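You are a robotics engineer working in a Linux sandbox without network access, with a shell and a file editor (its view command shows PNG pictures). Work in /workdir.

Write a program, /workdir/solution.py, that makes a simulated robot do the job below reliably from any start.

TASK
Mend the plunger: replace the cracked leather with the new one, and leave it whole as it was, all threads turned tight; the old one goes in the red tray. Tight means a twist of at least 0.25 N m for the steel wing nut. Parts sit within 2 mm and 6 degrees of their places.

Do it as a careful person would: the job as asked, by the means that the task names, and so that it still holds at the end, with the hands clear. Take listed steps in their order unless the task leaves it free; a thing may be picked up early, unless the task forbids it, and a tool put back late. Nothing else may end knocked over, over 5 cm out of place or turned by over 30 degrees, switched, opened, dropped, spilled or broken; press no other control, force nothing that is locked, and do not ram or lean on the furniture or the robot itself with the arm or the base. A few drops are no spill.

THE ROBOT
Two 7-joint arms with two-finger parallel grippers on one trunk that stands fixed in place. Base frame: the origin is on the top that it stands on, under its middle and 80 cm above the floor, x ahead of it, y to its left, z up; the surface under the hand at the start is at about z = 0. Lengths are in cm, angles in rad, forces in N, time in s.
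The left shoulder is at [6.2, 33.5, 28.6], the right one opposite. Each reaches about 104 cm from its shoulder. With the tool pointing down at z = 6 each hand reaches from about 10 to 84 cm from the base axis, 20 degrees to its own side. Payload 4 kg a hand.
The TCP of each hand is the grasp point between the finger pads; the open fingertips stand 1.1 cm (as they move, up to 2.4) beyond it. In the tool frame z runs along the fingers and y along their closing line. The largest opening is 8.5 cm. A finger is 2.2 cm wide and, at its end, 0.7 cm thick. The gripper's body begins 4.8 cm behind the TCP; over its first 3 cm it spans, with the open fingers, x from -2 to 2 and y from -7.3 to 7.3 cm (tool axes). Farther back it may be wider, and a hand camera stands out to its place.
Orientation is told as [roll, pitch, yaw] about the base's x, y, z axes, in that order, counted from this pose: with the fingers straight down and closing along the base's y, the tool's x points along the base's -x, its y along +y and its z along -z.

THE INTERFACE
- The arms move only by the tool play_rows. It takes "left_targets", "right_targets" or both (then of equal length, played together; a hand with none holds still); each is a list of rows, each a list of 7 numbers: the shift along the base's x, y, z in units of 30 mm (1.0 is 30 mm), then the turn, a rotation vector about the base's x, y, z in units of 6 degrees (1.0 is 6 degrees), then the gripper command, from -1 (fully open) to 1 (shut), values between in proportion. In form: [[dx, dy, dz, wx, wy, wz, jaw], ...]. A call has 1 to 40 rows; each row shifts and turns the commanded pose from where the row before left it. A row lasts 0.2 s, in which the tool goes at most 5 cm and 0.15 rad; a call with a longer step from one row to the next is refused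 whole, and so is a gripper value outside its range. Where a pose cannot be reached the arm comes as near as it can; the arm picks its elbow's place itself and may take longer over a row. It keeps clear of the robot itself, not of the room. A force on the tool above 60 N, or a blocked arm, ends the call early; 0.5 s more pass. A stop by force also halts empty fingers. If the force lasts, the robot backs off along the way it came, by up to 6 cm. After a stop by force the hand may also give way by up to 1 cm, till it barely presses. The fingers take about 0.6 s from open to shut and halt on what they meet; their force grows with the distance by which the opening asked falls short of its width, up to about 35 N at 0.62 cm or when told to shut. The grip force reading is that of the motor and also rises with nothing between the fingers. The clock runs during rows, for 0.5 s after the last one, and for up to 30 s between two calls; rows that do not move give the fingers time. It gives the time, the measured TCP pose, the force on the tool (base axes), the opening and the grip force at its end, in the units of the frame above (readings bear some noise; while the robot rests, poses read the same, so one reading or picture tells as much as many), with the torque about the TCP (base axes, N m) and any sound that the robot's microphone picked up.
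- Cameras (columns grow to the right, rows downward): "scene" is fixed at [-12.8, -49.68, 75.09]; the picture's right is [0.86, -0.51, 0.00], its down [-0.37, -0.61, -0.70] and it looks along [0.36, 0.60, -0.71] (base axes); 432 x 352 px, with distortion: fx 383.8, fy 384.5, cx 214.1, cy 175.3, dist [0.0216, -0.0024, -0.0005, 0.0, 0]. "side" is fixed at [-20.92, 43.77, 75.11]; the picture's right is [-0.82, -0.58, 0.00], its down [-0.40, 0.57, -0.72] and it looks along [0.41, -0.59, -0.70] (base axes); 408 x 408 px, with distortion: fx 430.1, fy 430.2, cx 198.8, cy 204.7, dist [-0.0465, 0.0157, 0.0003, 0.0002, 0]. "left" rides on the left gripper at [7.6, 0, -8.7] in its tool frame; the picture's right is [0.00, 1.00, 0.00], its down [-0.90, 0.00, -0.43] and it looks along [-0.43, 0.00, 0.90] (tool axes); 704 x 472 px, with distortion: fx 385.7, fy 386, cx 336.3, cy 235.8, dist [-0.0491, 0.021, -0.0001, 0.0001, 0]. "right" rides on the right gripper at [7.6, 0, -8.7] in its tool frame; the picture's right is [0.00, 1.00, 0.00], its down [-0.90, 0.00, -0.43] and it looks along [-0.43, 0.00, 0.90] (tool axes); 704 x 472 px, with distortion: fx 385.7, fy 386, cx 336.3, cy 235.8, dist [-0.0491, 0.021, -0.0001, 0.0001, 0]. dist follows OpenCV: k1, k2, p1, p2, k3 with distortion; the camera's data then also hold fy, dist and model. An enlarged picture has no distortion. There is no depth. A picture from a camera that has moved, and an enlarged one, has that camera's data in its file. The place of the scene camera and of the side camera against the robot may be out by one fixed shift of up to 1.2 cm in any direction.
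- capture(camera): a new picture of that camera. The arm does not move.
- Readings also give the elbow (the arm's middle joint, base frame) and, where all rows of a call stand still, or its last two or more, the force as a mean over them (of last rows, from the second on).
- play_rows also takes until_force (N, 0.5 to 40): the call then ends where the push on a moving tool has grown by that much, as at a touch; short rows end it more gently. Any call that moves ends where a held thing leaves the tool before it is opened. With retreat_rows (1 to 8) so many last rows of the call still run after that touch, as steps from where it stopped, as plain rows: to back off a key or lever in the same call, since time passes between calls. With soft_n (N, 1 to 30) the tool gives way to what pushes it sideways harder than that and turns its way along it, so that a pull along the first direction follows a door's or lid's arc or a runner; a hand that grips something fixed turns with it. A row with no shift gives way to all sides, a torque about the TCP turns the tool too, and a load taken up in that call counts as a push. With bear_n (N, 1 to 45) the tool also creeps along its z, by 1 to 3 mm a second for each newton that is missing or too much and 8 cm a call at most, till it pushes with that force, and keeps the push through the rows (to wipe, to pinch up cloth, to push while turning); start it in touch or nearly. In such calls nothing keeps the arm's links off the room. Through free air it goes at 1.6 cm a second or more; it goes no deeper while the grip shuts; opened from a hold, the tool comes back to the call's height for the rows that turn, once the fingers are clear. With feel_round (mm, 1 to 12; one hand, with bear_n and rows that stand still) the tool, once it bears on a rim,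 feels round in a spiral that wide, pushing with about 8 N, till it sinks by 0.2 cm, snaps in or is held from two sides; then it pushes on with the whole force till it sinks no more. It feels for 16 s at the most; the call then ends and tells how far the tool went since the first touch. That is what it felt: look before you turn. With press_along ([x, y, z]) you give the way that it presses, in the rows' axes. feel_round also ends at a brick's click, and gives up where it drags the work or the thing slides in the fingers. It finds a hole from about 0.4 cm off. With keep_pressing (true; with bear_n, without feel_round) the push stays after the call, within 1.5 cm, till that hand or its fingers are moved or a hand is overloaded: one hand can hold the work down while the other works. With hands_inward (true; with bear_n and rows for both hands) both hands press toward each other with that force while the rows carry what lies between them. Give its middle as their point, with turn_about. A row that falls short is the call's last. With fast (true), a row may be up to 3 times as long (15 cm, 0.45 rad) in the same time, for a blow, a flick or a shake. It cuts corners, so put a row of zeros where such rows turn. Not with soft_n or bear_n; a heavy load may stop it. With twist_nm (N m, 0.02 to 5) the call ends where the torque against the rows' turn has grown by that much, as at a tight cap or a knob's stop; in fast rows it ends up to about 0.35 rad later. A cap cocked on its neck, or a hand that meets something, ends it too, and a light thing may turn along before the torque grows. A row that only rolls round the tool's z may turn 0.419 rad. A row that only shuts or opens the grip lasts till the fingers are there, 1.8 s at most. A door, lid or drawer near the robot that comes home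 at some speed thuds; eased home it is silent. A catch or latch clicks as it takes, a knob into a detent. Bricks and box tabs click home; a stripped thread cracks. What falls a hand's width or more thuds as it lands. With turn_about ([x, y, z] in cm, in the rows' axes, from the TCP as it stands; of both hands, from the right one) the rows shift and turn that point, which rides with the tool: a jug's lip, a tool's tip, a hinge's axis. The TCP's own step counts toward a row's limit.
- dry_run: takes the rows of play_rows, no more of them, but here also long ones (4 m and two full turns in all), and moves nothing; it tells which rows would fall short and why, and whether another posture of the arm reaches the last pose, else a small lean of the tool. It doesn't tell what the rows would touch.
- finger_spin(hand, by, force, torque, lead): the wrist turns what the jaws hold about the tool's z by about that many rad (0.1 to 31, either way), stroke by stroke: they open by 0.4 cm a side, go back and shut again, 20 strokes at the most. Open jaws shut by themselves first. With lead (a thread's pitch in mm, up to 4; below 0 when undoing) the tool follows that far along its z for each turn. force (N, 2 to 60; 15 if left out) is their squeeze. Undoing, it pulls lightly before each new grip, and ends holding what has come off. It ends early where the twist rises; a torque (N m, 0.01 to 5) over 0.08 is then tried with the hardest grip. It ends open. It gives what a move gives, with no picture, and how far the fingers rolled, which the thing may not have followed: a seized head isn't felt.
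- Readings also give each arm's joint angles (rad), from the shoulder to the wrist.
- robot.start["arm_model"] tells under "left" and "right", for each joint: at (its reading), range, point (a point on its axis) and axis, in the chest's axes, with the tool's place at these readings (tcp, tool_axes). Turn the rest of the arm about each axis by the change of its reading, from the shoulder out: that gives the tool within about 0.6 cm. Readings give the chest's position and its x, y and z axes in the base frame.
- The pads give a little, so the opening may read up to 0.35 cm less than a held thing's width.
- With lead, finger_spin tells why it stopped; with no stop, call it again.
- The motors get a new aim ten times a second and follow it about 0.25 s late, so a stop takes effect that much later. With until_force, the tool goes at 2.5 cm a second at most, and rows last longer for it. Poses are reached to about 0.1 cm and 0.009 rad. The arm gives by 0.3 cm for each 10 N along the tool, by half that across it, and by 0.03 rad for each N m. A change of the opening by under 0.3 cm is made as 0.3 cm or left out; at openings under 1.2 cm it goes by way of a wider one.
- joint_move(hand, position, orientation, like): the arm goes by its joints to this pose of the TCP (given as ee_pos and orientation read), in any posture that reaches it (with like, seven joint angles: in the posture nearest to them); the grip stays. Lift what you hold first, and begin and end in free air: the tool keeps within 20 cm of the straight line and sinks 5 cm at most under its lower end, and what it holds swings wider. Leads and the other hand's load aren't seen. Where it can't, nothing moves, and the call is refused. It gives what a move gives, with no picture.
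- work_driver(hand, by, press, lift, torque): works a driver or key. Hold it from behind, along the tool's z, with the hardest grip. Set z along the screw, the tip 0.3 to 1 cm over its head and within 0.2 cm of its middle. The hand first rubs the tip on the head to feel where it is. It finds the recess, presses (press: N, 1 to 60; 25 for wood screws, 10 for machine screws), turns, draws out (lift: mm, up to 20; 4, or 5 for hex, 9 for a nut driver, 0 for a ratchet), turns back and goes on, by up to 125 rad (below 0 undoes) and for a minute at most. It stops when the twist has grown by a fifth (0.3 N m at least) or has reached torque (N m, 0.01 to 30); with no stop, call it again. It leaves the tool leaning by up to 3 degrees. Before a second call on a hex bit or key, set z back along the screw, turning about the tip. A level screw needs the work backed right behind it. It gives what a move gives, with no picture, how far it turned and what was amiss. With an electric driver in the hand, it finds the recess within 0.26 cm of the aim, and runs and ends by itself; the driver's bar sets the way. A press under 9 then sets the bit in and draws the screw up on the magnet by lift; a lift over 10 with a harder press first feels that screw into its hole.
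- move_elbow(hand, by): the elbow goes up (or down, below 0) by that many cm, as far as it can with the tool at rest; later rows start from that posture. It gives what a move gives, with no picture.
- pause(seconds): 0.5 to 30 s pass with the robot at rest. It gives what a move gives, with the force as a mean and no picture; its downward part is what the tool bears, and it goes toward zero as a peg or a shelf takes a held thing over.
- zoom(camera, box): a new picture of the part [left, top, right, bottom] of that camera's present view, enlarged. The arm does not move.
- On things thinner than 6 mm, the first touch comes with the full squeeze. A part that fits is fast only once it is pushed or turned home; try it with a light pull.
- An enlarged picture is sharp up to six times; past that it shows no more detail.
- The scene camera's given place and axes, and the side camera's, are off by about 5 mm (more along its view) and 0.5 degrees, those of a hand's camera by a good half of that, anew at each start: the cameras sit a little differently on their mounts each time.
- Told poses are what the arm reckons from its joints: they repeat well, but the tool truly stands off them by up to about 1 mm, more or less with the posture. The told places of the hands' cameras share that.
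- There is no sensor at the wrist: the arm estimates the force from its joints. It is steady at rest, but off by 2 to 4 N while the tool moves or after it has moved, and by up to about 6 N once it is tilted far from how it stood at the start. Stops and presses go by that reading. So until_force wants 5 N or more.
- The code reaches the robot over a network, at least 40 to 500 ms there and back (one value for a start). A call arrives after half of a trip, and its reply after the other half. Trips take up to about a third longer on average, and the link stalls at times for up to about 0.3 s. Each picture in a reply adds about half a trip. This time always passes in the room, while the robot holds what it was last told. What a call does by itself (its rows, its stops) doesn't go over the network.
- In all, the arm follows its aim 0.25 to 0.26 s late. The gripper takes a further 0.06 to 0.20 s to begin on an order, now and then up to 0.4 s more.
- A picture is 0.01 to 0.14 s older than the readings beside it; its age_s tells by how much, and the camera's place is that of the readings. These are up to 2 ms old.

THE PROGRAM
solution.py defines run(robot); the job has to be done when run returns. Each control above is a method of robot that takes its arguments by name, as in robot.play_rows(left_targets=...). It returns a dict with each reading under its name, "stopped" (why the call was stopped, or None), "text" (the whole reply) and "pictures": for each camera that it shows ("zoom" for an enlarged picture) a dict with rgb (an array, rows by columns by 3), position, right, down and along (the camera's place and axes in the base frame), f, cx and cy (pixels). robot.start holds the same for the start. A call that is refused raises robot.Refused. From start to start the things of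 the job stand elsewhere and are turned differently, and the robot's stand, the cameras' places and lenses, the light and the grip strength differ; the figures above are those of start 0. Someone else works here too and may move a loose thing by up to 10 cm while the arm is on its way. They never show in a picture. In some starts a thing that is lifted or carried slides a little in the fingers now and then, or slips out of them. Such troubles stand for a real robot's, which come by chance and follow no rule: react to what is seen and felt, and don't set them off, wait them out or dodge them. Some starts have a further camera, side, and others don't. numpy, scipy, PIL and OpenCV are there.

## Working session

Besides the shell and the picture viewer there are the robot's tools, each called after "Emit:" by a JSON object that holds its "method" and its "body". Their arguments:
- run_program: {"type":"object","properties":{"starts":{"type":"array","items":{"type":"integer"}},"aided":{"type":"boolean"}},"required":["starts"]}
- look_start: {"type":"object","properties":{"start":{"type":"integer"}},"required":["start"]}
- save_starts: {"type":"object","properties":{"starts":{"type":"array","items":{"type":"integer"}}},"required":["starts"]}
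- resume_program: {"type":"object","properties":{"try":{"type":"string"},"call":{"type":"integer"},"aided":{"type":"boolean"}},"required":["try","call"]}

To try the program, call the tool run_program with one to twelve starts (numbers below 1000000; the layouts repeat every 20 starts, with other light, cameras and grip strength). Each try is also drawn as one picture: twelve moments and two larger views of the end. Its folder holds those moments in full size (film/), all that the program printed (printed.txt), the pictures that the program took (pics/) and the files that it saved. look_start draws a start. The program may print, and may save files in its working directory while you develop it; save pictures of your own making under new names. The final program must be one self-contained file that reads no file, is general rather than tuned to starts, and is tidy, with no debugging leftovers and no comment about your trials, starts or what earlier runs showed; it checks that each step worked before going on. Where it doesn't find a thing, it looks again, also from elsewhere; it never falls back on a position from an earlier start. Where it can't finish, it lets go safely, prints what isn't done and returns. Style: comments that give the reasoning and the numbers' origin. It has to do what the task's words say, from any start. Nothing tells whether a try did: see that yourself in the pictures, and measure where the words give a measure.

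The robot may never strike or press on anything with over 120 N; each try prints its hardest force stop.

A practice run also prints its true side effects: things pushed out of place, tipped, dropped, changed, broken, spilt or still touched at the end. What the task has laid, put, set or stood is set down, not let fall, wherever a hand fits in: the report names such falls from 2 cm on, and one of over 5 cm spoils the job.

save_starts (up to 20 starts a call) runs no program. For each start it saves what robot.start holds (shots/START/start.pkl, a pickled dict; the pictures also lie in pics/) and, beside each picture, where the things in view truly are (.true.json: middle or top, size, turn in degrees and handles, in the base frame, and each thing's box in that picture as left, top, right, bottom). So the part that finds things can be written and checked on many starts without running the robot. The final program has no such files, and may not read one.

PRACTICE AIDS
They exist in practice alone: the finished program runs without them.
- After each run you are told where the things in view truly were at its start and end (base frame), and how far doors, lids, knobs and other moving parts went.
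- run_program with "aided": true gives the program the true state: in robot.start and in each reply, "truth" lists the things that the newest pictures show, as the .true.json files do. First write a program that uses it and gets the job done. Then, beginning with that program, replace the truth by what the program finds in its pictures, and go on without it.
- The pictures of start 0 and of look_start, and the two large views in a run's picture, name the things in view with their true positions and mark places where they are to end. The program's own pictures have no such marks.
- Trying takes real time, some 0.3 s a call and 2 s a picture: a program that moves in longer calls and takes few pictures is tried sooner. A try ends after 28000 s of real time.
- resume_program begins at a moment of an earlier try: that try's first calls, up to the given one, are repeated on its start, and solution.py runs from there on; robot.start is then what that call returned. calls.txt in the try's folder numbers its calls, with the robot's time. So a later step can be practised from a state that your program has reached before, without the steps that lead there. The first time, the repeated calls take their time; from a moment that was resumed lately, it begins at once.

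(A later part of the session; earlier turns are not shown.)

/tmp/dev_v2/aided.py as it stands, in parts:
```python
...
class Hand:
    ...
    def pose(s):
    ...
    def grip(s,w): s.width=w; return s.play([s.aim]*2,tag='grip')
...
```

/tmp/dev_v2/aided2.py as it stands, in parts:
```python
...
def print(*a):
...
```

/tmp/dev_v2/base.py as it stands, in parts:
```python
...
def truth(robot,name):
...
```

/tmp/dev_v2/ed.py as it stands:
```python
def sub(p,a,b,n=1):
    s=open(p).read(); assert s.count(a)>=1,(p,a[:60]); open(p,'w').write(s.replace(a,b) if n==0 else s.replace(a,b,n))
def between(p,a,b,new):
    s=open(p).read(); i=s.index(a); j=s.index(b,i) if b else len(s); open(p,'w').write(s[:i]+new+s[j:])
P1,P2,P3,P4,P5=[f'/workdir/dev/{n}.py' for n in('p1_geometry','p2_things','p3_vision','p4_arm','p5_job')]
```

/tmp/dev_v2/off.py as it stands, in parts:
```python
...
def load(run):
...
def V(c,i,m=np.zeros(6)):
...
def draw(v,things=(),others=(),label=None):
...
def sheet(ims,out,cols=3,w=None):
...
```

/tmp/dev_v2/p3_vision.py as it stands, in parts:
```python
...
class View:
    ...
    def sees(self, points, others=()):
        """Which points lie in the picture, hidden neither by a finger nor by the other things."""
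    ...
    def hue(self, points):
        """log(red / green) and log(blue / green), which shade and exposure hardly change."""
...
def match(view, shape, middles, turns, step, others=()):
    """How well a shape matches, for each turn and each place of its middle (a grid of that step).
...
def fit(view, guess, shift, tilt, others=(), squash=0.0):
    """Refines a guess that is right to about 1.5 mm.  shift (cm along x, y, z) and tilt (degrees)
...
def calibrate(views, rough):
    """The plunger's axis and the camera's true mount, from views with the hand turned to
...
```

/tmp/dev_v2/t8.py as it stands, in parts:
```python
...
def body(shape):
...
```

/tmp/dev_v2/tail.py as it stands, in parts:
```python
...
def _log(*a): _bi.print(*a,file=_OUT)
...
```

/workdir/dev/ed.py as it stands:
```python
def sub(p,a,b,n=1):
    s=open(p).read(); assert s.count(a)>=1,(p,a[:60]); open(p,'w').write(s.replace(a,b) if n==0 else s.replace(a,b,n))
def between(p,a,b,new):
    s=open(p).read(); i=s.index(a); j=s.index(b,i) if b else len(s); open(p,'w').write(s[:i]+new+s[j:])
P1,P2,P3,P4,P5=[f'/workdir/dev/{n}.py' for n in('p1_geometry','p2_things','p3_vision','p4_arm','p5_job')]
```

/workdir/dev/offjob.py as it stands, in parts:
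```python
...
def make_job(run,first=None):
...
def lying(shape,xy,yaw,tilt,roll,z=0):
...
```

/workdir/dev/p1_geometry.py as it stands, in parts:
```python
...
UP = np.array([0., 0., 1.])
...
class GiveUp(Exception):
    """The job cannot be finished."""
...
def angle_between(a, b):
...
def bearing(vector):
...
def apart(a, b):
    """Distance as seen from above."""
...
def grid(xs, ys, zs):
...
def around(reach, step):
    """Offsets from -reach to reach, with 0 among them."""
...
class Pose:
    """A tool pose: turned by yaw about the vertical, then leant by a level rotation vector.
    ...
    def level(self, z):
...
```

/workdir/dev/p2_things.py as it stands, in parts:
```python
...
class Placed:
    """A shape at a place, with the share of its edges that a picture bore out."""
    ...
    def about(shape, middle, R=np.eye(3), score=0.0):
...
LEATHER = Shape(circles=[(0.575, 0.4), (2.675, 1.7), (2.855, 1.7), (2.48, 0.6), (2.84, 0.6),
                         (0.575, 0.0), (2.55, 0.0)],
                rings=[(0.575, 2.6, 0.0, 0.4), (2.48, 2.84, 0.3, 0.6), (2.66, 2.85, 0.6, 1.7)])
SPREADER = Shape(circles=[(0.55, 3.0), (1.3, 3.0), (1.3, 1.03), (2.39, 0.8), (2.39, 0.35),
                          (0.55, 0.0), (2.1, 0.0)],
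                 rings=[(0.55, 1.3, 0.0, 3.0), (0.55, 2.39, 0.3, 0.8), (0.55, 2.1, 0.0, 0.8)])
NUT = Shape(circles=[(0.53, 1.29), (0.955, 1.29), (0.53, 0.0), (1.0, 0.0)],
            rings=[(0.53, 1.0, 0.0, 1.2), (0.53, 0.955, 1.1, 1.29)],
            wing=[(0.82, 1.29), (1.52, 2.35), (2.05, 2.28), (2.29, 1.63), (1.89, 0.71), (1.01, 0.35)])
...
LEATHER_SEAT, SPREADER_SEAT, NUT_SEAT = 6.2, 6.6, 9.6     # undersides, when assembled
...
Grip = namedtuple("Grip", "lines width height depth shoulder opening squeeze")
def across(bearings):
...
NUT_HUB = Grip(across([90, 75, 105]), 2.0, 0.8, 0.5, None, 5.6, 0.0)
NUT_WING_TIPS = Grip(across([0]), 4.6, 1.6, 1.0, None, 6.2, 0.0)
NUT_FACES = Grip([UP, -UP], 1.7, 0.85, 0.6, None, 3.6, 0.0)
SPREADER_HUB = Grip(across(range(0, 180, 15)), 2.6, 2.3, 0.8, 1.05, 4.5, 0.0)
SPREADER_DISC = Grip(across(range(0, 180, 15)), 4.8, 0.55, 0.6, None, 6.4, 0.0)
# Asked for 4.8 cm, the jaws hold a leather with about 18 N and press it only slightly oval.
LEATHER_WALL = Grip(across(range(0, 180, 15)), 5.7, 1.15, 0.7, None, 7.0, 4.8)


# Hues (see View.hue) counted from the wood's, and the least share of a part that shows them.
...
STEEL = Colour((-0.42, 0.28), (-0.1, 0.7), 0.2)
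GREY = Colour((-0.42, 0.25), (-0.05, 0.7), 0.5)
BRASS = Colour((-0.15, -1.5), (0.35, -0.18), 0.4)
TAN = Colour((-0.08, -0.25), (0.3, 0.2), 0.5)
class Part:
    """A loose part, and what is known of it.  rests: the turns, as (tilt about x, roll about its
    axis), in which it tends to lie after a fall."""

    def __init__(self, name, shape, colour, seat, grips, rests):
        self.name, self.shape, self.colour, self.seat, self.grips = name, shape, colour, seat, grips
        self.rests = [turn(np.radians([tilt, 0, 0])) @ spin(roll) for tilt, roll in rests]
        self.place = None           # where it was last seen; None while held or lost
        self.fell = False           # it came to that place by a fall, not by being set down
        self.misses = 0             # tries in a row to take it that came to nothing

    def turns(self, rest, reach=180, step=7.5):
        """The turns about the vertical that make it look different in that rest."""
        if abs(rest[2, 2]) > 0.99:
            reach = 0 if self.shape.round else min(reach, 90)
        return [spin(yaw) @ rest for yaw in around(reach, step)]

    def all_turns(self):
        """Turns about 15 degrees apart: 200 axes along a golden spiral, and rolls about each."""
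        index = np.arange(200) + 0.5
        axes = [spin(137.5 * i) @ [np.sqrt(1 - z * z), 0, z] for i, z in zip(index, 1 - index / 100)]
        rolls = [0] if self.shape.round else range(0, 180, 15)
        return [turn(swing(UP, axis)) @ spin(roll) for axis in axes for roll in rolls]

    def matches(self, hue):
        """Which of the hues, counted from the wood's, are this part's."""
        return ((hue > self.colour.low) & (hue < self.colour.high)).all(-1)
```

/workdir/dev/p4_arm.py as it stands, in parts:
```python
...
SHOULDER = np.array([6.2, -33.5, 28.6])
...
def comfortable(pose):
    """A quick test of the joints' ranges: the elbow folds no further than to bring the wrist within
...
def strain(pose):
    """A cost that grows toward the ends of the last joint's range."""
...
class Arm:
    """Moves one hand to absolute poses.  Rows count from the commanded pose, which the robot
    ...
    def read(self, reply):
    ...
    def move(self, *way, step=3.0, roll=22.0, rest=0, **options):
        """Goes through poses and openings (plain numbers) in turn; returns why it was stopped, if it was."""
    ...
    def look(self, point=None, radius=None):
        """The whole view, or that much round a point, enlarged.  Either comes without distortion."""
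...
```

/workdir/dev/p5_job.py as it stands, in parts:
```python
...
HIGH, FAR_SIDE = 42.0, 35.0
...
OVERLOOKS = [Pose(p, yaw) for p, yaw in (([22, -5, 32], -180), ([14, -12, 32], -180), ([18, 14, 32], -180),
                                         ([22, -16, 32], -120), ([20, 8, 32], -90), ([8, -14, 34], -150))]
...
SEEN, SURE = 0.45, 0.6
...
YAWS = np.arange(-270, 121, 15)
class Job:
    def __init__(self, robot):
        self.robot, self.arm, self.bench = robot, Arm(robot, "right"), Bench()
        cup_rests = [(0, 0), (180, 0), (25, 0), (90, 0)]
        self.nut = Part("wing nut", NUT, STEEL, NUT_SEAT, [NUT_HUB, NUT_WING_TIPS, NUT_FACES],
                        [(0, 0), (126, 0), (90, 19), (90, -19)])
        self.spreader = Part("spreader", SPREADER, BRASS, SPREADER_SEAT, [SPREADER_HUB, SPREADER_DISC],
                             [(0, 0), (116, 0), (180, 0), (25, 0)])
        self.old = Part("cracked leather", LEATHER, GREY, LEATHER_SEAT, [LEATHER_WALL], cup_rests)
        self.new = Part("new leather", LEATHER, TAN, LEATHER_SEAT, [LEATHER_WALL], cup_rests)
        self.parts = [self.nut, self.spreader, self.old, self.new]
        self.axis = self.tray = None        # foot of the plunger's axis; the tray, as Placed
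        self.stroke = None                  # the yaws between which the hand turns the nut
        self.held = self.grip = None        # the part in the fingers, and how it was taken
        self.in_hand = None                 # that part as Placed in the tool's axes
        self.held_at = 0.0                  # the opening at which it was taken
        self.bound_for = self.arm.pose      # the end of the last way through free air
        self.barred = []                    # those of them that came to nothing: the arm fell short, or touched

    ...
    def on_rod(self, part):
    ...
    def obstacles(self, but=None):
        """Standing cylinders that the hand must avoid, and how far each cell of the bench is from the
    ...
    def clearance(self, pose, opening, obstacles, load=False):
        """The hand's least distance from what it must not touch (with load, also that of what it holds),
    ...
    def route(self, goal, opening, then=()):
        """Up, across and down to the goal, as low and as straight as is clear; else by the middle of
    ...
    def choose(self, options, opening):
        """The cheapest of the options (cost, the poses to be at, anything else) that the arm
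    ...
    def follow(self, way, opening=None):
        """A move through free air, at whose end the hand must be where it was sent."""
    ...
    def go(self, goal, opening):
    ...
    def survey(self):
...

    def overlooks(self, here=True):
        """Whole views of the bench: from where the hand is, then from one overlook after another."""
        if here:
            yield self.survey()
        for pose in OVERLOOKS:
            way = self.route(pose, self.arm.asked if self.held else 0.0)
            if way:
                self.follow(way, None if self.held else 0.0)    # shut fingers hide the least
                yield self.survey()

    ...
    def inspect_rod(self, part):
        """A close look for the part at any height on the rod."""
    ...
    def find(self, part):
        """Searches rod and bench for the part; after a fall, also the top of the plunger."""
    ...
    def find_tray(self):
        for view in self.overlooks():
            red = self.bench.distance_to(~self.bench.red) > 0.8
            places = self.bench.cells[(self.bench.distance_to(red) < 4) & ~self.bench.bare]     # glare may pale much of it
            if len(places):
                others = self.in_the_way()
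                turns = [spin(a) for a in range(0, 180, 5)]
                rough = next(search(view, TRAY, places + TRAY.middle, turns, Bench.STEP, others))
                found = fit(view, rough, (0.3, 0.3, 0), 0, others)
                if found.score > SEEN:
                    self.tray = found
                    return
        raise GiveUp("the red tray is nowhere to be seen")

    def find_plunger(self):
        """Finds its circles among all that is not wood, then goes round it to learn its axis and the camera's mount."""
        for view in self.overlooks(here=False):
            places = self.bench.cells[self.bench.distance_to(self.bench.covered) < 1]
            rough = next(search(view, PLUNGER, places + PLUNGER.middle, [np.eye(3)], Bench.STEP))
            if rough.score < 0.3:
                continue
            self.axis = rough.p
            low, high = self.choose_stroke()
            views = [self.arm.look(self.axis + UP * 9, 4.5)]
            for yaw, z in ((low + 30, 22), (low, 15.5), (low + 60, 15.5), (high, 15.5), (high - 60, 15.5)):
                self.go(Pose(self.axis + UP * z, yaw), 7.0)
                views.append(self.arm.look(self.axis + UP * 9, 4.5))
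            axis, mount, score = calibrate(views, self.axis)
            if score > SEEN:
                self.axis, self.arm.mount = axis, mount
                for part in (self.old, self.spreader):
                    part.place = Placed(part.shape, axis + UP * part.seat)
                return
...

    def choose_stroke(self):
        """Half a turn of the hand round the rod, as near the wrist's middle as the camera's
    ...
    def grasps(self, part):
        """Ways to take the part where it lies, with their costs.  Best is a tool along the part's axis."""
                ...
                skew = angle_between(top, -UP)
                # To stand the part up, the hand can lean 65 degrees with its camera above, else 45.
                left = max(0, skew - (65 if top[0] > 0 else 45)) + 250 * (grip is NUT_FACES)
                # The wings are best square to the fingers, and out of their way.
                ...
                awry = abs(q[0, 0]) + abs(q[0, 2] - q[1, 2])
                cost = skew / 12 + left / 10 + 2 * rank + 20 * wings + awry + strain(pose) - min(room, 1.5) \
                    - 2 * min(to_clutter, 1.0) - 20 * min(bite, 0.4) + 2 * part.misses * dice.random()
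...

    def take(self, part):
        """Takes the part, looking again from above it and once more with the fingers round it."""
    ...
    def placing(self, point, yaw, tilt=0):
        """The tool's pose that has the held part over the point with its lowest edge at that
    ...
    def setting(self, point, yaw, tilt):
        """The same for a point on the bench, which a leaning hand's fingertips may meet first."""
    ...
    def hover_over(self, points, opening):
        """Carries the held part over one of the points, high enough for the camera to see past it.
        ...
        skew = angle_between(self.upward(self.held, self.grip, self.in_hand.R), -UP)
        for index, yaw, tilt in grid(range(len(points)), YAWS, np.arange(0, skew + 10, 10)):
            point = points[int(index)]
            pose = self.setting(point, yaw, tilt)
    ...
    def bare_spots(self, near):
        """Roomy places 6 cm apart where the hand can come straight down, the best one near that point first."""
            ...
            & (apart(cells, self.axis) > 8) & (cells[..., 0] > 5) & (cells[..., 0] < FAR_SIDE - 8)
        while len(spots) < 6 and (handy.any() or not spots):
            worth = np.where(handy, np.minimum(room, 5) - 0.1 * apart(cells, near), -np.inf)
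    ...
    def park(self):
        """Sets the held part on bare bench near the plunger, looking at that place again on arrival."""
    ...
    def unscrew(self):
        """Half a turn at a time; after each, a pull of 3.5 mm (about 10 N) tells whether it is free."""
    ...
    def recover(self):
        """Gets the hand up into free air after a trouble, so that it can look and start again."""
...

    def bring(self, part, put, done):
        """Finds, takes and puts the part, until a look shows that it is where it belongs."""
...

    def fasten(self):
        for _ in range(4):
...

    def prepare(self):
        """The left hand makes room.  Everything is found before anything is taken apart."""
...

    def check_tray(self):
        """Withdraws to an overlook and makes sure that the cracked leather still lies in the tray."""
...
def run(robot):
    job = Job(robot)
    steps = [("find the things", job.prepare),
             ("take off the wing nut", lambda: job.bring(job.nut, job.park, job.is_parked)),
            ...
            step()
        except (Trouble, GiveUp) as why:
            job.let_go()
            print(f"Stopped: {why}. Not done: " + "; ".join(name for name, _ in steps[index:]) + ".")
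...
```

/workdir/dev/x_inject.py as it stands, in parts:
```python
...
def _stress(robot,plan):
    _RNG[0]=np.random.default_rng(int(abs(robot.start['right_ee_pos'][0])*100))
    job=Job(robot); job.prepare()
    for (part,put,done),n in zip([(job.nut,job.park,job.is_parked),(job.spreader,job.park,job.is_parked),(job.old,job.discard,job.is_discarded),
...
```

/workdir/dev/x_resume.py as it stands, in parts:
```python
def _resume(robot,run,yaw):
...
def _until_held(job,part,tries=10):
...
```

```bash
cd /workdir && python - <<'E'
exec(open('/workdir/dev/ed.py').read())
between(P5,"            views = [self.arm.look(self.axis + UP * 9, 4.5)]","            if score > SEEN:\n                self.axis",'''            # The axis is as yet known to 1 cm, so the hand keeps that much farther from the robot's post.
            beside, views = self.axis + self.axis / np.linalg.norm(self.axis), [self.arm.look(self.axis + UP * 9, 4.5)]
            for yaw, z in ((low + 30, 22), (low, 15.5), (low + 60, 15.5), (high, 15.5), (high - 60, 15.5)):
                way = self.route(Pose(beside + UP * z, yaw), 7.0)
                if way:
                    self.follow(way, 7.0)
                    views.append(self.arm.look(self.axis + UP * 9, 4.5))
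            axis, mount, score = calibrate(views, self.axis)
''')
sub(P5,"""            if score > SEEN:
                self.axis, self.arm.mount = axis, mount
""","""            if score > SEEN and np.ptp([view.tool.yaw for view in views]) > 90:
                self.axis, self.arm.mount = axis, mount
                self.choose_stroke()
""")
between(P5,"    def prepare(self):","    def check_tray",'''    def make_room(self):
        """The left hand goes aside, and the right one to its first overlook."""
        left, aside, shoulder = Arm(self.robot, "left"), np.array([36, 42, HIGH]), SHOULDER * [1, -1, 1]
        # It turns with its arm, so that its last joint stays as it is.
        yaw = left.aim.yaw + bearing(aside - shoulder) - bearing(left.aim.p - shoulder)
        left.move(left.aim.level(max(left.aim.p[2], HIGH)), Pose(aside, yaw))
        if left.pose.p[1] < 30:
            raise GiveUp("the left hand cannot make room")
        if self.arm.move(0.0, self.arm.aim.level(max(self.arm.aim.p[2], HIGH)), Pose([24, -10, HIGH], -180), OVERLOOKS[0]):
            raise GiveUp("the right hand cannot get over the bench")

    def find_things(self):
        """Everything is found before anything is taken apart."""
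        self.find_plunger()
        self.go(OVERLOOKS[0], 0.0)
        self.find_tray()
        self.find(self.new)

''')
sub(P5,"for view in self.overlooks(here=False):","for view in self.overlooks():")
between(P5,"    def overlooks(self, here=True):","        for pose in OVERLOOKS:",'''    def overlooks(self):
        """Whole views of the bench: from where the hand is, then from one overlook after another."""
        yield self.survey()
''')
sub(P5,"""            way = self.route(pose, self.arm.asked if self.held else 0.0)
""","""            way = pose.off(self.arm.pose) > 1 and self.route(pose, self.arm.asked if self.held else 0.0)
""")
between(P5,"    def bring(self, part, put, done):","    def fasten(self):",'''    def persist(self, attempt, tries):
        """Makes the attempt until it goes through, getting clear after each trouble."""
        for _ in range(tries):
            try:
                return attempt()
            except Trouble as why:
                print(f"Trouble: {why}")
                self.recover()
        raise GiveUp("the troubles don't end")

    def bring(self, part, put, done):
        """Finds, takes and puts the part, until a look shows that it is where it belongs."""
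        for _ in range(16):
            try:
                if self.held is None:
                    if part.place is None:
                        self.find(part)
                    if done(part):
                        return
                    self.unscrew() if part is self.nut and self.on_rod(part) else self.take(part)
                if self.held:
                    put()
            except Trouble as why:
                print(f"Trouble: {why}")
                part.misses += self.held is None
                self.recover()
        raise GiveUp(f"the {part.name} could not be brought to its place")

''')
sub(P5,'''[("find the things", job.prepare),''','''[("make room", job.make_room),
             ("find the things", job.find_things),''')
sub(P5,"""            step()
        except (Trouble, GiveUp) as why:""","""            job.persist(step, 3)
        except GiveUp as why:""")
sub('/workdir/dev/x_inject.py',"job.prepare()","job.make_room(); job.find_things()")
E
cat > /tmp/t1.py <<'E'
exec(open('/workdir/dev/offjob.py').read())
for run in ('015_start1','025_start28'):
    job=make_job(run)
    job.follow=lambda *a:None
    print(run,job.axis,[s[:2].tolist() for s in job.bare_spots(job.axis)])
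    job.old.place=job.spreader.place=None
    for part,tilt,yaws in ((job.new,180,[0]),(job.new,90,[0,90]),(job.spreader,180,[0]),(job.spreader,116,[0,90,180,270])):
     for off in ([7.5,-5],[-6,-6]):
      for yaw in yaws:
        job.held=None; part.fell=True
        part.place=lying(part.shape,job.axis[:2]+off,yaw,tilt,0); t=time.time()
        o=sorted(job.grasps(part),key=lambda o:o[0]); t0=time.time()-t
        if not o: print(part.name,off,tilt,yaw,'none'); part.place=None; continue
        c,(h,p),g,b=o[0]; pl=part.place; part.place=None
        job.held,job.grip,job.held_at=part,g,g.width; job.in_hand=Placed(part.shape,(pl.p-p.p)@p.R,p.R.T@pl.R); job.arm.aim=job.arm.pose=h; job.arm.asked=0
        try: pt,y,tl=job.hover_over(job.bare_spots(job.axis),g.opening); ps=job.setting(pt,y,tl)
        except Trouble as e: print(e); continue
        print(part.name,off,tilt,yaw,'grip',g.width,'bite %.2f'%b,'skew %.0f'%angle_between(job.in_hand.axis,-UP),'cam' if job.in_hand.axis[0]>0 else '   ','->',pt[:2],y,'tilt',tl,'lean',np.degrees(ps.lean[:2]).round(0),'%.1fs'%t0)
E
python /tmp/t1.py
```

```text
015_start1 [14.01 -2.    0.  ] [[22.25, 2.25], [21.5, -8.25], [22.0, 16.0], [26.75, -11.25], [21.0, 22.0], [14.0, 24.5]]
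new leather [7.5, -5] 180 0 grip 5.7 bite 0.33 skew 150 cam -> [22. 16.] -180.0 tilt 100.0 lean [  0. -50.] 0.5s
new leather [-6, -6] 180 0 grip 5.7 bite 0.34 skew 165 cam -> [22. 16.] -180.0 tilt 110.0 lean [  0. -55.] 0.4s
new leather [7.5, -5] 90 0 grip 5.7 bite 0.70 skew 80     -> [22.25  2.25] -90.0 tilt 30.0 lean [-50.   0.] 0.1s
new leather [7.5, -5] 90 90 grip 5.7 bite 0.55 skew 75 cam -> [22. 16.] -180.0 tilt 30.0 lean [ -0. -45.] 0.2s
new leather [-6, -6] 90 0 grip 5.7 bite 0.70 skew 90 cam -> [21. 22.] -180.0 tilt 30.0 lean [  0. -60.] 0.2s
new leather [-6, -6] 90 90 grip 5.7 bite 0.70 skew 65 cam -> [22. 16.] -180.0 tilt 20.0 lean [ -0. -45.] 0.2s
spreader [7.5, -5] 180 0 grip 4.8 bite 0.55 skew 140 cam -> [14.  24.5] -75.0 tilt 90.0 lean [48. 13.] 1.1s
spreader [-6, -6] 180 0 grip 4.8 bite 0.55 skew 110     -> [22.25  2.25] -90.0 tilt 80.0 lean [-30.  -0.] 1.0s
spreader [7.5, -5] 116 0 grip 2.6 bite 0.55 skew 106     -> [22.25  2.25] -90.0 tilt 60.0 lean [-46.  -0.] 0.4s
spreader [7.5, -5] 116 90 grip 4.8 bite 0.60 skew 101 cam -> [22. 16.] -180.0 tilt 50.0 lean [ -0. -51.] 0.6s
spreader [7.5, -5] 116 180 grip 4.8 bite 0.55 skew 81 cam -> [14.  24.5] -90.0 tilt 30.0 lean [51. -0.] 0.4s
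spreader [7.5, -5] 116 270 grip 4.8 bite 0.60 skew 76 cam -> [14.  24.5] -75.0 tilt 30.0 lean [44. 12.] 0.5s
spreader [-6, -6] 116 0 grip 4.8 bite 0.60 skew 116 cam -> [14.  24.5] -60.0 tilt 60.0 lean [48. 28.] 0.4s
spreader [-6, -6] 116 90 grip 4.8 bite 0.55 skew 81 cam -> [ 26.75 -11.25] -180.0 tilt 20.0 lean [ -0. -61.] 0.5s
spreader [-6, -6] 116 180 grip 4.8 bite 0.55 skew 96 cam -> [14.  24.5] -75.0 tilt 50.0 lean [44. 12.] 0.4s
spreader [-6, -6] 116 270 grip 4.8 bite 0.55 skew 96 cam -> [14.  24.5] -75.0 tilt 50.0 lean [44. 12.] 0.5s
025_start28 [8.97 3.   0.  ] [[17.0, 7.5], [16.0, -3.25], [21.75, -5.5], [11.0, -6.75], [17.0, 24.25], [26.75, -2.0]]
new leather [7.5, -5] 180 0 grip 5.7 bite 0.32 skew 155 cam -> [17.   7.5] -60.0 tilt 110.0 lean [39. 23.] 0.5s
new leather [-6, -6] 180 0 none
new leather [7.5, -5] 90 0 grip 5.7 bite 0.70 skew 75     -> [17.   7.5] -90.0 tilt 30.0 lean [-45.   0.] 0.2s
new leather [7.5, -5] 90 90 grip 5.7 bite 0.70 skew 70 cam -> [17.   24.25] -150.0 tilt 20.0 lean [ 25. -43.] 0.2s
new leather [-6, -6] 90 0 none
new leather [-6, -6] 90 90 none
spreader [7.5, -5] 180 0 grip 4.8 bite 0.60 skew 150 cam -> [17.   7.5] -60.0 tilt 110.0 lean [35. 20.] 1.2s
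spreader [-6, -6] 180 0 none
spreader [7.5, -5] 116 0 grip 2.6 bite 0.47 skew 101     -> [21.75 -5.5 ] -75.0 tilt 50.0 lean [-50.  -8.] 0.4s
spreader [7.5, -5] 116 90 grip 4.8 bite 0.60 skew 91 cam -> [21.75 -5.5 ] -165.0 tilt 30.0 lean [ 16. -59.] 0.6s
spreader [7.5, -5] 116 180 grip 4.8 bite 0.55 skew 81 cam -> [21.75 -5.5 ] -165.0 tilt 20.0 lean [ 16. -59.] 0.4s
spreader [7.5, -5] 116 270 grip 4.8 bite 0.60 skew 106 cam -> [17.   7.5] -60.0 tilt 60.0 lean [40. 23.] 0.6s
spreader [-6, -6] 116 0 none
spreader [-6, -6] 116 90 none
spreader [-6, -6] 116 180 none
spreader [-6, -6] 116 270 none
```

```bash
cd /workdir && python - <<'E'
exec(open('/workdir/dev/ed.py').read())
sub(P2,"""LEATHER_WALL = Grip(across(range(0, 180, 15)), 5.7, 1.15, 0.7, None, 7.0, 4.8)
""","""LEATHER_WALL = Grip(across(range(0, 180, 15)), 5.7, 1.15, 0.7, None, 7.0, 4.8)
LEATHER_FOOT = LEATHER_WALL._replace(height=0.7)        # for one that lies on its rim
""")
sub(P2,'''axis), in which it tends to lie after a fall."""

    def __init__(self, name, shape, colour, seat, grips, rests):
        self.name, self.shape, self.colour, self.seat, self.grips = name, shape, colour, seat, grips
''','''axis), in which it tends to lie after a fall.  steady: the tilt from which it still tips onto
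    its foot; that is 10 degrees short of having its centre of mass over the foot's edge."""

    def __init__(self, name, shape, colour, seat, grips, rests, steady):
        self.name, self.shape, self.colour, self.seat, self.grips = name, shape, colour, seat, grips
        self.steady = steady
''')
between(P5,"        cup_rests = [","        self.parts = [",'''        self.nut = Part("wing nut", NUT, STEEL, NUT_SEAT, [NUT_HUB, NUT_WING_TIPS, NUT_FACES],
                        [(0, 0), (126, 0), (90, 19), (90, -19)], 38)
        self.spreader = Part("spreader", SPREADER, BRASS, SPREADER_SEAT, [SPREADER_HUB, SPREADER_DISC],
                             [(0, 0), (116, 0), (180, 0), (25, 0)], 55)
        self.old, self.new = (Part(name, LEATHER, colour, LEATHER_SEAT, [LEATHER_WALL, LEATHER_FOOT],
                                   [(0, 0), (180, 0), (25, 0), (90, 0)], 67)
                              for name, colour in (("cracked leather", GREY), ("new leather", TAN)))
''')
between(P5,"        for index, yaw, tilt in grid(range(len(points))","            point = points[int(index)]","""        tilts = [0, *np.arange(max(skew - 75, 5), skew + 5, 5)]
        for index, yaw, tilt in grid(range(len(points)), YAWS, tilts):
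""")
sub(P5,"""cost = tilt / 8 + 4 * (tilt > 35) + index / 2 + abs(yaw - self.arm.aim.yaw) / 150 + strain(pose) \\
                    - min(room, 1.5) - 2 * min(to_clutter, 1.0)""","""cost = tilt / 5 + 8 * (tilt > self.held.steady) + index / 3 + abs(yaw - self.arm.aim.yaw) / 150 \\
                    + strain(pose) - min(room, 1.5) - 2 * min(to_clutter, 1.0)""")
sub(P5,"while len(spots) < 6 and","while len(spots) < 10 and")
sub(P5,"cost = skew / 12 + left / 10 + 2 * rank","cost = skew / 12 + left / 10 + 5 * (left > part.steady) + 2 * rank")
sub(P5,"the hand can lean 65 degrees with its camera above, else 45.","the hand can lean 65 degrees with its camera above, else 50.")
sub(P5,"(65 if top[0] > 0 else 45)","(65 if top[0] > 0 else 50)")
E
sed -i 's/for off in (\[7.5,-5\],\[-6,-6\])/for off in ([7.5,-5],[-2,-9])/' /tmp/t1.py; time python /tmp/t1.py | grep -v " 116 \(90\|270\)"
```

```text
015_start1 [14.01 -2.    0.  ] [[22.25, 2.25], [21.5, -8.25], [22.0, 16.0], [26.75, -11.25], [21.0, 22.0], [14.0, 24.5], [26.75, 23.75], [8.0, 24.25], [19.25, 27.75], [13.75, 30.5]]
new leather [7.5, -5] 180 0 grip 5.7 bite 0.33 skew 150 cam -> [14.  24.5] -60.0 tilt 95.0 lean [48. 28.] 1.2s
new leather [-2, -9] 180 0 grip 5.7 bite 0.50 skew 120     -> [22.25  2.25] -90.0 tilt 69.99999999999999 lean [-50.  -0.] 0.9s
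new leather [7.5, -5] 90 0 grip 5.7 bite 0.70 skew 80     -> [22.25  2.25] -90.0 tilt 30.0 lean [-50.   0.] 0.3s
new leather [7.5, -5] 90 90 grip 5.7 bite 0.55 skew 75 cam -> [26.75 23.75] -180.0 tilt 15.0 lean [ -0. -60.] 0.4s
new leather [-2, -9] 90 0 grip 5.7 bite 0.55 skew 115     -> [22.25  2.25] -90.0 tilt 65.0 lean [-50.   0.] 0.3s
new leather [-2, -9] 90 90 grip 5.7 bite 0.55 skew 65 cam -> [26.75 23.75] -180.0 tilt 5.0 lean [ -0. -60.] 0.4s
spreader [7.5, -5] 180 0 grip 4.8 bite 0.55 skew 140 cam -> [14.  24.5] -60.0 tilt 80.00000000000003 lean [52. 30.] 1.2s
spreader [-2, -9] 180 0 grip 4.8 bite 0.55 skew 110     -> [ 26.75 -11.25] -75.0 tilt 60.0 lean [-48. -13.] 0.9s
spreader [7.5, -5] 116 0 grip 2.6 bite 0.36 skew 103 cam -> [ 26.75 -11.25] -165.0 tilt 32.61875188988088 lean [  6. -70.] 0.4s
spreader [7.5, -5] 116 180 grip 4.8 bite 0.55 skew 81 cam -> [ 26.75 -11.25] -180.0 tilt 21.000000000000014 lean [ -0. -60.] 0.4s
spreader [-2, -9] 116 0 grip 4.8 bite 0.55 skew 131     -> [22.25  2.25] -90.0 tilt 81.0 lean [-50.   0.] 0.4s
spreader [-2, -9] 116 180 grip 2.6 bite 0.80 skew 96 cam -> [14.  24.5] -150.0 tilt 26.000000000000014 lean [ 35. -61.] 0.4s
025_start28 [8.97 3.   0.  ] [[17.0, 7.5], [16.0, -3.25], [21.75, -5.5], [11.0, -6.75], [17.0, 24.25], [26.75, -2.0], [26.5, 16.0], [14.0, 29.5]]
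new leather [7.5, -5] 180 0 grip 5.7 bite 0.52 skew 155 cam -> [17.   24.25] -150.0 tilt 90.00000000000003 lean [ 33. -56.] 1.1s
new leather [-2, -9] 180 0 none
new leather [7.5, -5] 90 0 grip 5.7 bite 0.70 skew 75     -> [21.75 -5.5 ] -75.0 tilt 30.0 lean [-43. -12.] 0.3s
new leather [7.5, -5] 90 90 grip 5.7 bite 0.70 skew 70 cam -> [17.   24.25] -150.0 tilt 20.0 lean [ 25. -43.] 0.4s
new leather [-2, -9] 90 0 grip 5.7 bite 0.55 skew 90     -> [21.75 -5.5 ] -75.0 tilt 39.999999999999986 lean [-48. -13.] 0.3s
new leather [-2, -9] 90 90 grip 5.7 bite 0.55 skew 65 cam -> [21.75 -5.5 ] -165.0 tilt 5.0 lean [ 16. -58.] 0.4s
spreader [7.5, -5] 180 0 grip 4.8 bite 0.60 skew 150 cam -> [21.75 -5.5 ] -165.0 tilt 85.0 lean [ 17. -63.] 1.2s
spreader [-2, -9] 180 0 grip 4.8 bite 0.60 skew 115     -> [21.75 -5.5 ] -75.0 tilt 65.0 lean [-48. -13.] 1.0s
spreader [7.5, -5] 116 0 grip 2.6 bite 0.47 skew 101     -> [21.75 -5.5 ] -75.0 tilt 46.092724386301995 lean [-54.  -8.] 0.4s
spreader [7.5, -5] 116 180 grip 4.8 bite 0.55 skew 81 cam -> [21.75 -5.5 ] -165.0 tilt 21.000000000000014 lean [ 16. -58.] 0.4s
spreader [-2, -9] 116 0 none
spreader [-2, -9] 116 180 grip 4.8 bite 0.60 skew 116 cam -> [21.75 -5.5 ] -165.0 tilt 51.000000000000014 lean [ 17. -63.] 0.4s
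real	0m49.362s
user	0m49.393s
sys	0m0.188s
```

```bash
cd /workdir && python - <<'E'
exec(open('/workdir/dev/ed.py').read())
sub(P5,"(25, 0)], 55)","(25, 0)], 62)"); sub(P5,"(90, 0)], 67)","(90, 0)], 100)")
sub(P2,"its foot; that is 10 degrees short of having its centre of mass over the foot's edge.","its foot, a little short of that at which its centre of mass passes over the last edge.")
E
cat >> dev/x_resume.py <<'E'
def _flip_drop(job,part,z,xy=(22,-6)):
    up=job.upward; job.upward=lambda *a:-up(*a)
    if job.held: job.upward=up; job.park(); job.upward=lambda *a:-up(*a)
    if part.place is None: job.find(part)
    job.take(part); ob=job.obstacles(); o=[]
    for yaw in YAWS:
        for t in range(10,120,10):
            p=job.placing(np.array([*xy,z]),yaw,t)
            if comfortable(p) and min(job.clearance(p,7,ob))>.3: o.append((t/5+strain(p),[p.up(3),p],t))
    way,(_,p),t=job.choose(o,job.arm.asked); job.follow(way+[p]); job.upward=up
    job.arm.move(job.grip.opening+.8); job.arm.move(job.arm.aim,rest=6)
    job.held=None; part.fell=True; _log('=== dropped',part.name,180-t); job.recover()
    t0=len(_CALLS); _until_held(job,part); print('=== recovered',part.name,'in',len(_CALLS)-t0,'calls')
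E
(cat dev/x_resume.py; cat <<'E'
def _run(robot):
    job=_resume(robot,'015_start1',-45)
    job.nut.fell=True; job.find(job.nut)
    _flip_drop(job,job.new,6,(21,-9)); job.park()
    _until_held(job,job.spreader)
    _flip_drop(job,job.spreader,6,(22,15)); job.park()
E
) > dev/x.py; python dev/build.py dev dev/x.py
```

```text
(no output)
```

Emit:
{"method": "resume_program", "body": {"try": "runs/015_start1", "call": 117, "aided": true}}

```text
start 1: the program ran to its end; ended at 499 s after 130 calls; force stops 0; side effects: none; picture: runs/027_start1/film.png
truly, at the start (base frame, cm): new leather middle [2.5, -20.1, 0.9], turned 116.0 degrees; brass spreader middle [14.0, -2.0, 8.1], turned -90.0 degrees; steel wing nut middle [14.0, -2.0, 10.8], turned -90.0 degrees; cracked leather middle [14.0, -2.0, 7.1], turned -90.0 degrees; scrap tray top [12.5, 13.0, 0.4], turned -90.0 degrees; flower press crank middle [43.0, 6.0, 28.4], turned to 0.0 degrees (shut 0.0, open 1800.0); flower press platen middle [49.0, 6.0, 11.5], slid to 0.0 (shut 0.0, open 8.6); olive soap cake middle [28.0, -29.0, 2.0], turned -98.0 degrees; 50 gram weight middle [41.0, -34.0, 1.4], turned -90.0 degrees; daisy head middle [31.5, 4.5, 0.7], turned -10.0 degrees; 20 gram weight middle [41.0, -28.5, 1.0], turned -90.0 degrees; 100 gram weight middle [41.0, -39.5, 1.8], turned -90.0 degrees; 20 gram weight middle [41.0, -23.0, 1.0], turned -90.0 degrees; daisy head middle [29.0, 16.0, 0.7], turned -90.0 degrees; beeswax block middle [28.0, -18.0, 1.9], turned -80.0 degrees; daisy head middle [25.5, 9.5, 0.7], turned -50.0 degrees
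truly, at the end (base frame, cm): new leather middle [20.8, 22.1, 0.9], turned -1.0 degrees; brass spreader middle [21.0, 15.1, 1.8], turned -33.0 degrees; steel wing nut middle [22.5, 1.4, 0.9], turned -135.0 degrees; cracked leather middle [14.1, -2.0, 7.1], turned -90.0 degrees; scrap tray top [12.5, 13.0, 0.4], turned -90.0 degrees; nutcracker lever middle [53.8, 54.0, 20.8], turned to 0.0 degrees (shut 0.0, open 93.0); beeswax block middle [28.0, -18.0, 1.9], turned -80.0 degrees; flower press crank middle [43.0, 6.0, 28.4], turned to 0.0 degrees (shut 0.0, open 1800.0); daisy head middle [27.7, -4.2, 0.7], turned 30.0 degrees; olive soap cake middle [28.0, -29.0, 2.0], turned -98.0 degrees; kernel dish middle [31.0, 35.0, 2.1], turned -90.0 degrees; walnut middle [46.0, 37.0, 1.4], turned 70.0 degrees; red tray middle [12.5, 13.0, 0.9], turned -90.0 degrees; walnut middle [46.0, 30.0, 1.4], turned 110.0 degrees; daisy head middle [25.5, 9.5, 0.7], turned -50.0 degrees; daisy head middle [31.5, 4.5, 0.7], turned -10.0 degrees
truly, parts that move: flower press crank turns from 0 (shut) to 1800 (open) degrees: 0 at the start, 0 to 0 on the way, 0 at the end; flower press platen slides from 0 (shut) to 86 (open) mm: 0 at the start, 0 to 0 on the way, 0 at the end; nutcracker lever turns from 0 (shut) to 93 (open) degrees: 0 at the start, 0 to 0 on the way, 0 at the end
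=== recovered new leather in 14 calls
Traceback (most recent call last):
  File "solution.py", line 1570, in run
    try: _run(p)
         ~~~~^^^
  File "solution.py", line 1641, in _run
    _flip_drop(job,job.spreader,6,(22,15)); job.park()
    ~~~~~~~~~~^^^^^^^^^^^^^^^^^^^^^^^^^^^^
  File "solution.py", line 1635, in _flip_drop
    t0=len(_CALLS); _until_held(job,part); print('=== recovered',part.name,'in',len(_CALLS)-t0,'calls')
                    ~~~~~~~~~~~^^^^^^^^^^
  File "solution.py", line 1609, in _until_held
    if part.place is None: job.find(part)
                           ~~~~~~~~^^^^^^
  File "solution.py", line 977, in find
    raise GiveUp(f"the {part.name} is nowhere to be seen")
<run_path>.GiveUp: the spreader is nowhere to be seen
```

```bash
cd /workdir; cat > dev/brief.sh <<'E'
grep -vE "^ *[0-9]+ t[0-9]" runs/$1/steps.txt | grep -vE "None best 0.[0-3]|inspect_rod.*None" | sed -E 's/np.float64//g; s/([0-9]\.[0-9]{2})[0-9]+/\1/g; s/ +/ /g; s/array//; s/best [0-9.]+ TRUE/T/' | cut -c1-150
E
sh dev/brief.sh 027_start1 | tail -n +5 | head -90
```

```text
 chose of 75 yaw 30 lean [-30. 52.] [5.7, (0.57)]
13 inspect new leather mid[ 2.47 -20.1 0.86] tilt 0.1 yaw 0 score 0.71 T [2.5, -20.1, 0.9] yaw 116.0 tilt 0
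16 inspect new leather mid[ 2.46 -20.1 0.85] tilt 0.0 yaw 0 score 0.69 T [2.5, -20.1, 0.9] yaw 116.0 tilt 0
19 in hand new leather mid[ 2.37 -20.2 4.67] tilt 0.9 yaw -4 score 0.69 tool [-0.47 -0.02 1.76] skew 59.8 TRUE [2.4, -20.2, 4.8] yaw 116.0 tilt 0
 chose of 41 yaw -75 lean [-39. -10.] [80]
=== dropped new leather 100
29 fallen? new leather [ 22. -14.5 0.85] mid[ 21.93 -14.56 0.86] tilt 0.1 yaw 0 score 0.73 T [21.9, -14.6, 0.9] yaw -2.0 tilt 0
 chose of 161 yaw -75 lean [-5. -1.] [5.7, (0.69)]
32 inspect new leather mid[ 21.94 -14.56 0.85] tilt 0.0 yaw 0 score 0.78 T [21.9, -14.6, 0.9] yaw -2.0 tilt 0
35 inspect new leather mid[ 21.94 -14.56 0.86] tilt 0.1 yaw 0 score 0.70 T [21.9, -14.6, 0.9] yaw -2.0 tilt 0
38 in hand new leather mid[ 22. -14.62 4.78] tilt 0.4 yaw 0 score 0.74 tool [-0.04 0.05 1.57] skew 4.9 TRUE [22.0, -14.6, 4.8] yaw -2.0 tilt 0
## === recovered new leather in 14 calls
 chose of 257 yaw -75 lean [-5. -2.] [([20.75, 22. , 0. ]), (-75.0), (0.0)]
43 in hand new leather mid[20.71 22.07 5.26] tilt 0.3 yaw 0 score 0.76 tool [-0.02 0. 1.59] skew 4.8 TRUE [20.7, 22.0, 5.3] yaw -2.0 tilt 1
47 inspect new leather mid[20.78 22.07 0.85] tilt 0.1 yaw 0 score 0.72 T [20.8, 22.1, 0.9] yaw -1.0 tilt 0
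 chose of 310 yaw -75 lean [0. 0.] [2.6, (0.80)]
50 inspect spreader mid[14. -1.98 8.1 ] tilt 0.2 yaw 0 score 0.83 T [14.0, -2.0, 8.1] yaw -90.0 tilt 0
53 inspect spreader mid[14. -1.98 8.09] tilt 0.4 yaw 0 score 0.83 T [14.0, -2.0, 8.1] yaw -90.0 tilt 0
56 in hand spreader mid[14.02 -2.01 13.9 ] tilt 0.2 yaw 45 score 0.85 tool [ 0.03 -0.04 2.41] skew 0.2 TRUE [14.0, -2.0, 13.9] yaw -90.0 tilt 0
 chose of 240 yaw -90 lean [-0. 0.] [([21.5, -7.5, 0. ]), (-90.0), (0.0)]
61 in hand spreader mid[21.54 -7.59 6.01] tilt 0.1 yaw 30 score 0.86 tool [-0.06 -0.05 2.38] skew 0.2 TRUE [21.5, -7.6, 6.0] yaw -105.0 tilt 0
65 inspect spreader mid[21.6 -7.47 1.51] tilt 0.2 yaw 30 score 0.84 T [21.6, -7.5, 1.5] yaw -105.0 tilt 0
 chose of 212 yaw -120 lean [-26. 15.] [2.6, (0.62)]
68 inspect spreader mid[21.63 -7.43 1.51] tilt 0.3 yaw 30 score 0.85 T [21.6, -7.5, 1.5] yaw -105.0 tilt 0
71 inspect spreader mid[21.63 -7.41 1.51] tilt 0.2 yaw 30 score 0.73 T [21.6, -7.5, 1.5] yaw -105.0 tilt 0
74 in hand spreader mid[21.65 -7.52 5.47] tilt 0.1 yaw 30 score 0.73 tool [0.43 0.01 2.56] skew 29.9 TRUE [21.7, -7.5, 5.5] yaw -105.0 tilt 0
 chose of 23 yaw -180 lean [ -0. -80.] [70]
=== dropped spreader 110
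86 fallen? spreader [21. 15. 1.84] None T [21.0, 15.1, 1.8] yaw -33.0 tilt 117
88 fallen? spreader [20. 13.75 2.25] None T [21.0, 15.1, 1.8] yaw -33.0 tilt 117
96 fallen? spreader [21. 15.25 1.84] None T [21.0, 15.1, 1.8] yaw -33.0 tilt 117
105 fallen? spreader [21. 15. 1.84] None T [21.0, 15.1, 1.8] yaw -33.0 tilt 117
107 fallen? spreader [19.75 13.75 2.25] None T [21.0, 15.1, 1.8] yaw -33.0 tilt 117
123 fallen? spreader [21. 15. 1.84] None T [21.0, 15.1, 1.8] yaw -33.0 tilt 117
## Traceback (most recent call last):
 File "solution.py", line 1570, in run
 try: _run(p)
 ~~~~^^^
 File "solution.py", line 1641, in _run
 _flip_drop(job,job.spreader,6,(22,15)); job.park()
 ~~~~~~~~~~^^^^^^^^^^^^^^^^^^^^^^^^^^^^
 File "solution.py", line 1635, in _flip_drop
 t0=len(_CALLS); _until_held(job,part); print('=== recovered',part.name,'in',len(_CALLS)-t0,'calls')
 ~~~~~~~~~~~^^^^^^^^^^
 File "solution.py", line 1609, in _until_held
 if part.place is None: job.find(part)
 ~~~~~~~~^^^^^^
 File "solution.py", line 977, in find
 raise GiveUp(f"the {part.name} is nowhere to be seen")
<run_path>.GiveUp: the spreader is nowhere to be seen
```

```bash
cd /workdir && grep "fallen? spreader" runs/027_start1/steps.txt | grep -E "^(86|96|105|123) " | cut -c1-120; cat > /tmp/t3.py <<'E'
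exec(open('/workdir/dev/offjob.py').read())
c=load('027_start1'); job=make_job('015_start1'); m=job.arm.mount; job.spreader.place=None; ims=[]
print('wood',job.bench.wood)
for i in (86,96,105,123,65,56):
    v=V(c,i,m); part=job.spreader; t=truth(c,i,'spreader'); mid=np.array(t['centre'])
    turns=part.all_turns(); middles=mid+grid(around(.4,.2),around(.4,.2),[0]); sc=match(v,SPREADER,middles,turns,.26); fits=[]
    for k in np.argsort(-sc.max(1))[:10]:
        r=Placed.about(SPREADER,middles[sc[k].argmax()],turns[k])
        for _ in range(3): r=fit(v,r,(.4,.4,.6),10)
        fits.append(r)
    f=max(fits,key=lambda p:p.score); body=f.p+SPREADER.body@f.R.T; h=v.hue(body[v.sees(body)])-job.bench.wood
    print(i,f.middle,round(f.tilt),round(f.score,2),'share %.2f'%part.matches(h).mean(),np.percentile(h[:,0],[10,30,50,70,90]),np.percentile(h[:,1],[10,30,50,70,90]))
    ims.append(draw(v,[f],label=i))
sheet(ims,'/workdir/pics/m1.png',3,560)
E
python /tmp/t3.py
```

```text
86    fallen? spreader [21.   15.    1.84] None best 0.45 TRUE [21.0, 15.1, 1.8] yaw -33.0 tilt 117
96    fallen? spreader [21.   15.25  1.84] None best 0.43 TRUE [21.0, 15.1, 1.8] yaw -33.0 tilt 117
105    fallen? spreader [21.   15.    1.84] None best 0.46 TRUE [21.0, 15.1, 1.8] yaw -33.0 tilt 117
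123    fallen? spreader [21.   15.    1.84] None best 0.48 TRUE [21.0, 15.1, 1.8] yaw -33.0 tilt 117
wood [ 0.26 -0.45]
86 [20.99 15.11  1.82] 117 0.45 share 0.98 [-0.06  0.04  0.09  0.13  0.17] [-0.62 -0.51 -0.44 -0.35 -0.29]
96 [20.98 15.18  1.73] 117 0.43 share 0.96 [-0.06 -0.01  0.11  0.15  0.18] [-0.56 -0.45 -0.4  -0.32 -0.27]
105 [20.98 15.1   1.75] 117 0.46 share 0.98 [-0.05  0.02  0.06  0.12  0.16] [-0.57 -0.47 -0.41 -0.34 -0.3 ]
123 [21.01 15.07  1.72] 117 0.48 share 0.97 [-0.06 -0.02  0.09  0.13  0.16] [-0.52 -0.45 -0.38 -0.31 -0.29]
65 [21.6  -7.49  1.47] 0 0.84 share 0.92 [-0.07 -0.06 -0.05 -0.03  0.17] [-0.72 -0.33 -0.3  -0.28 -0.26]
56 [14.02 -2.01 13.89] 0 0.83 share 0.87 [-0.06 -0.04 -0.02  0.13  0.27] [-1.01 -0.58 -0.29 -0.26 -0.24]
```

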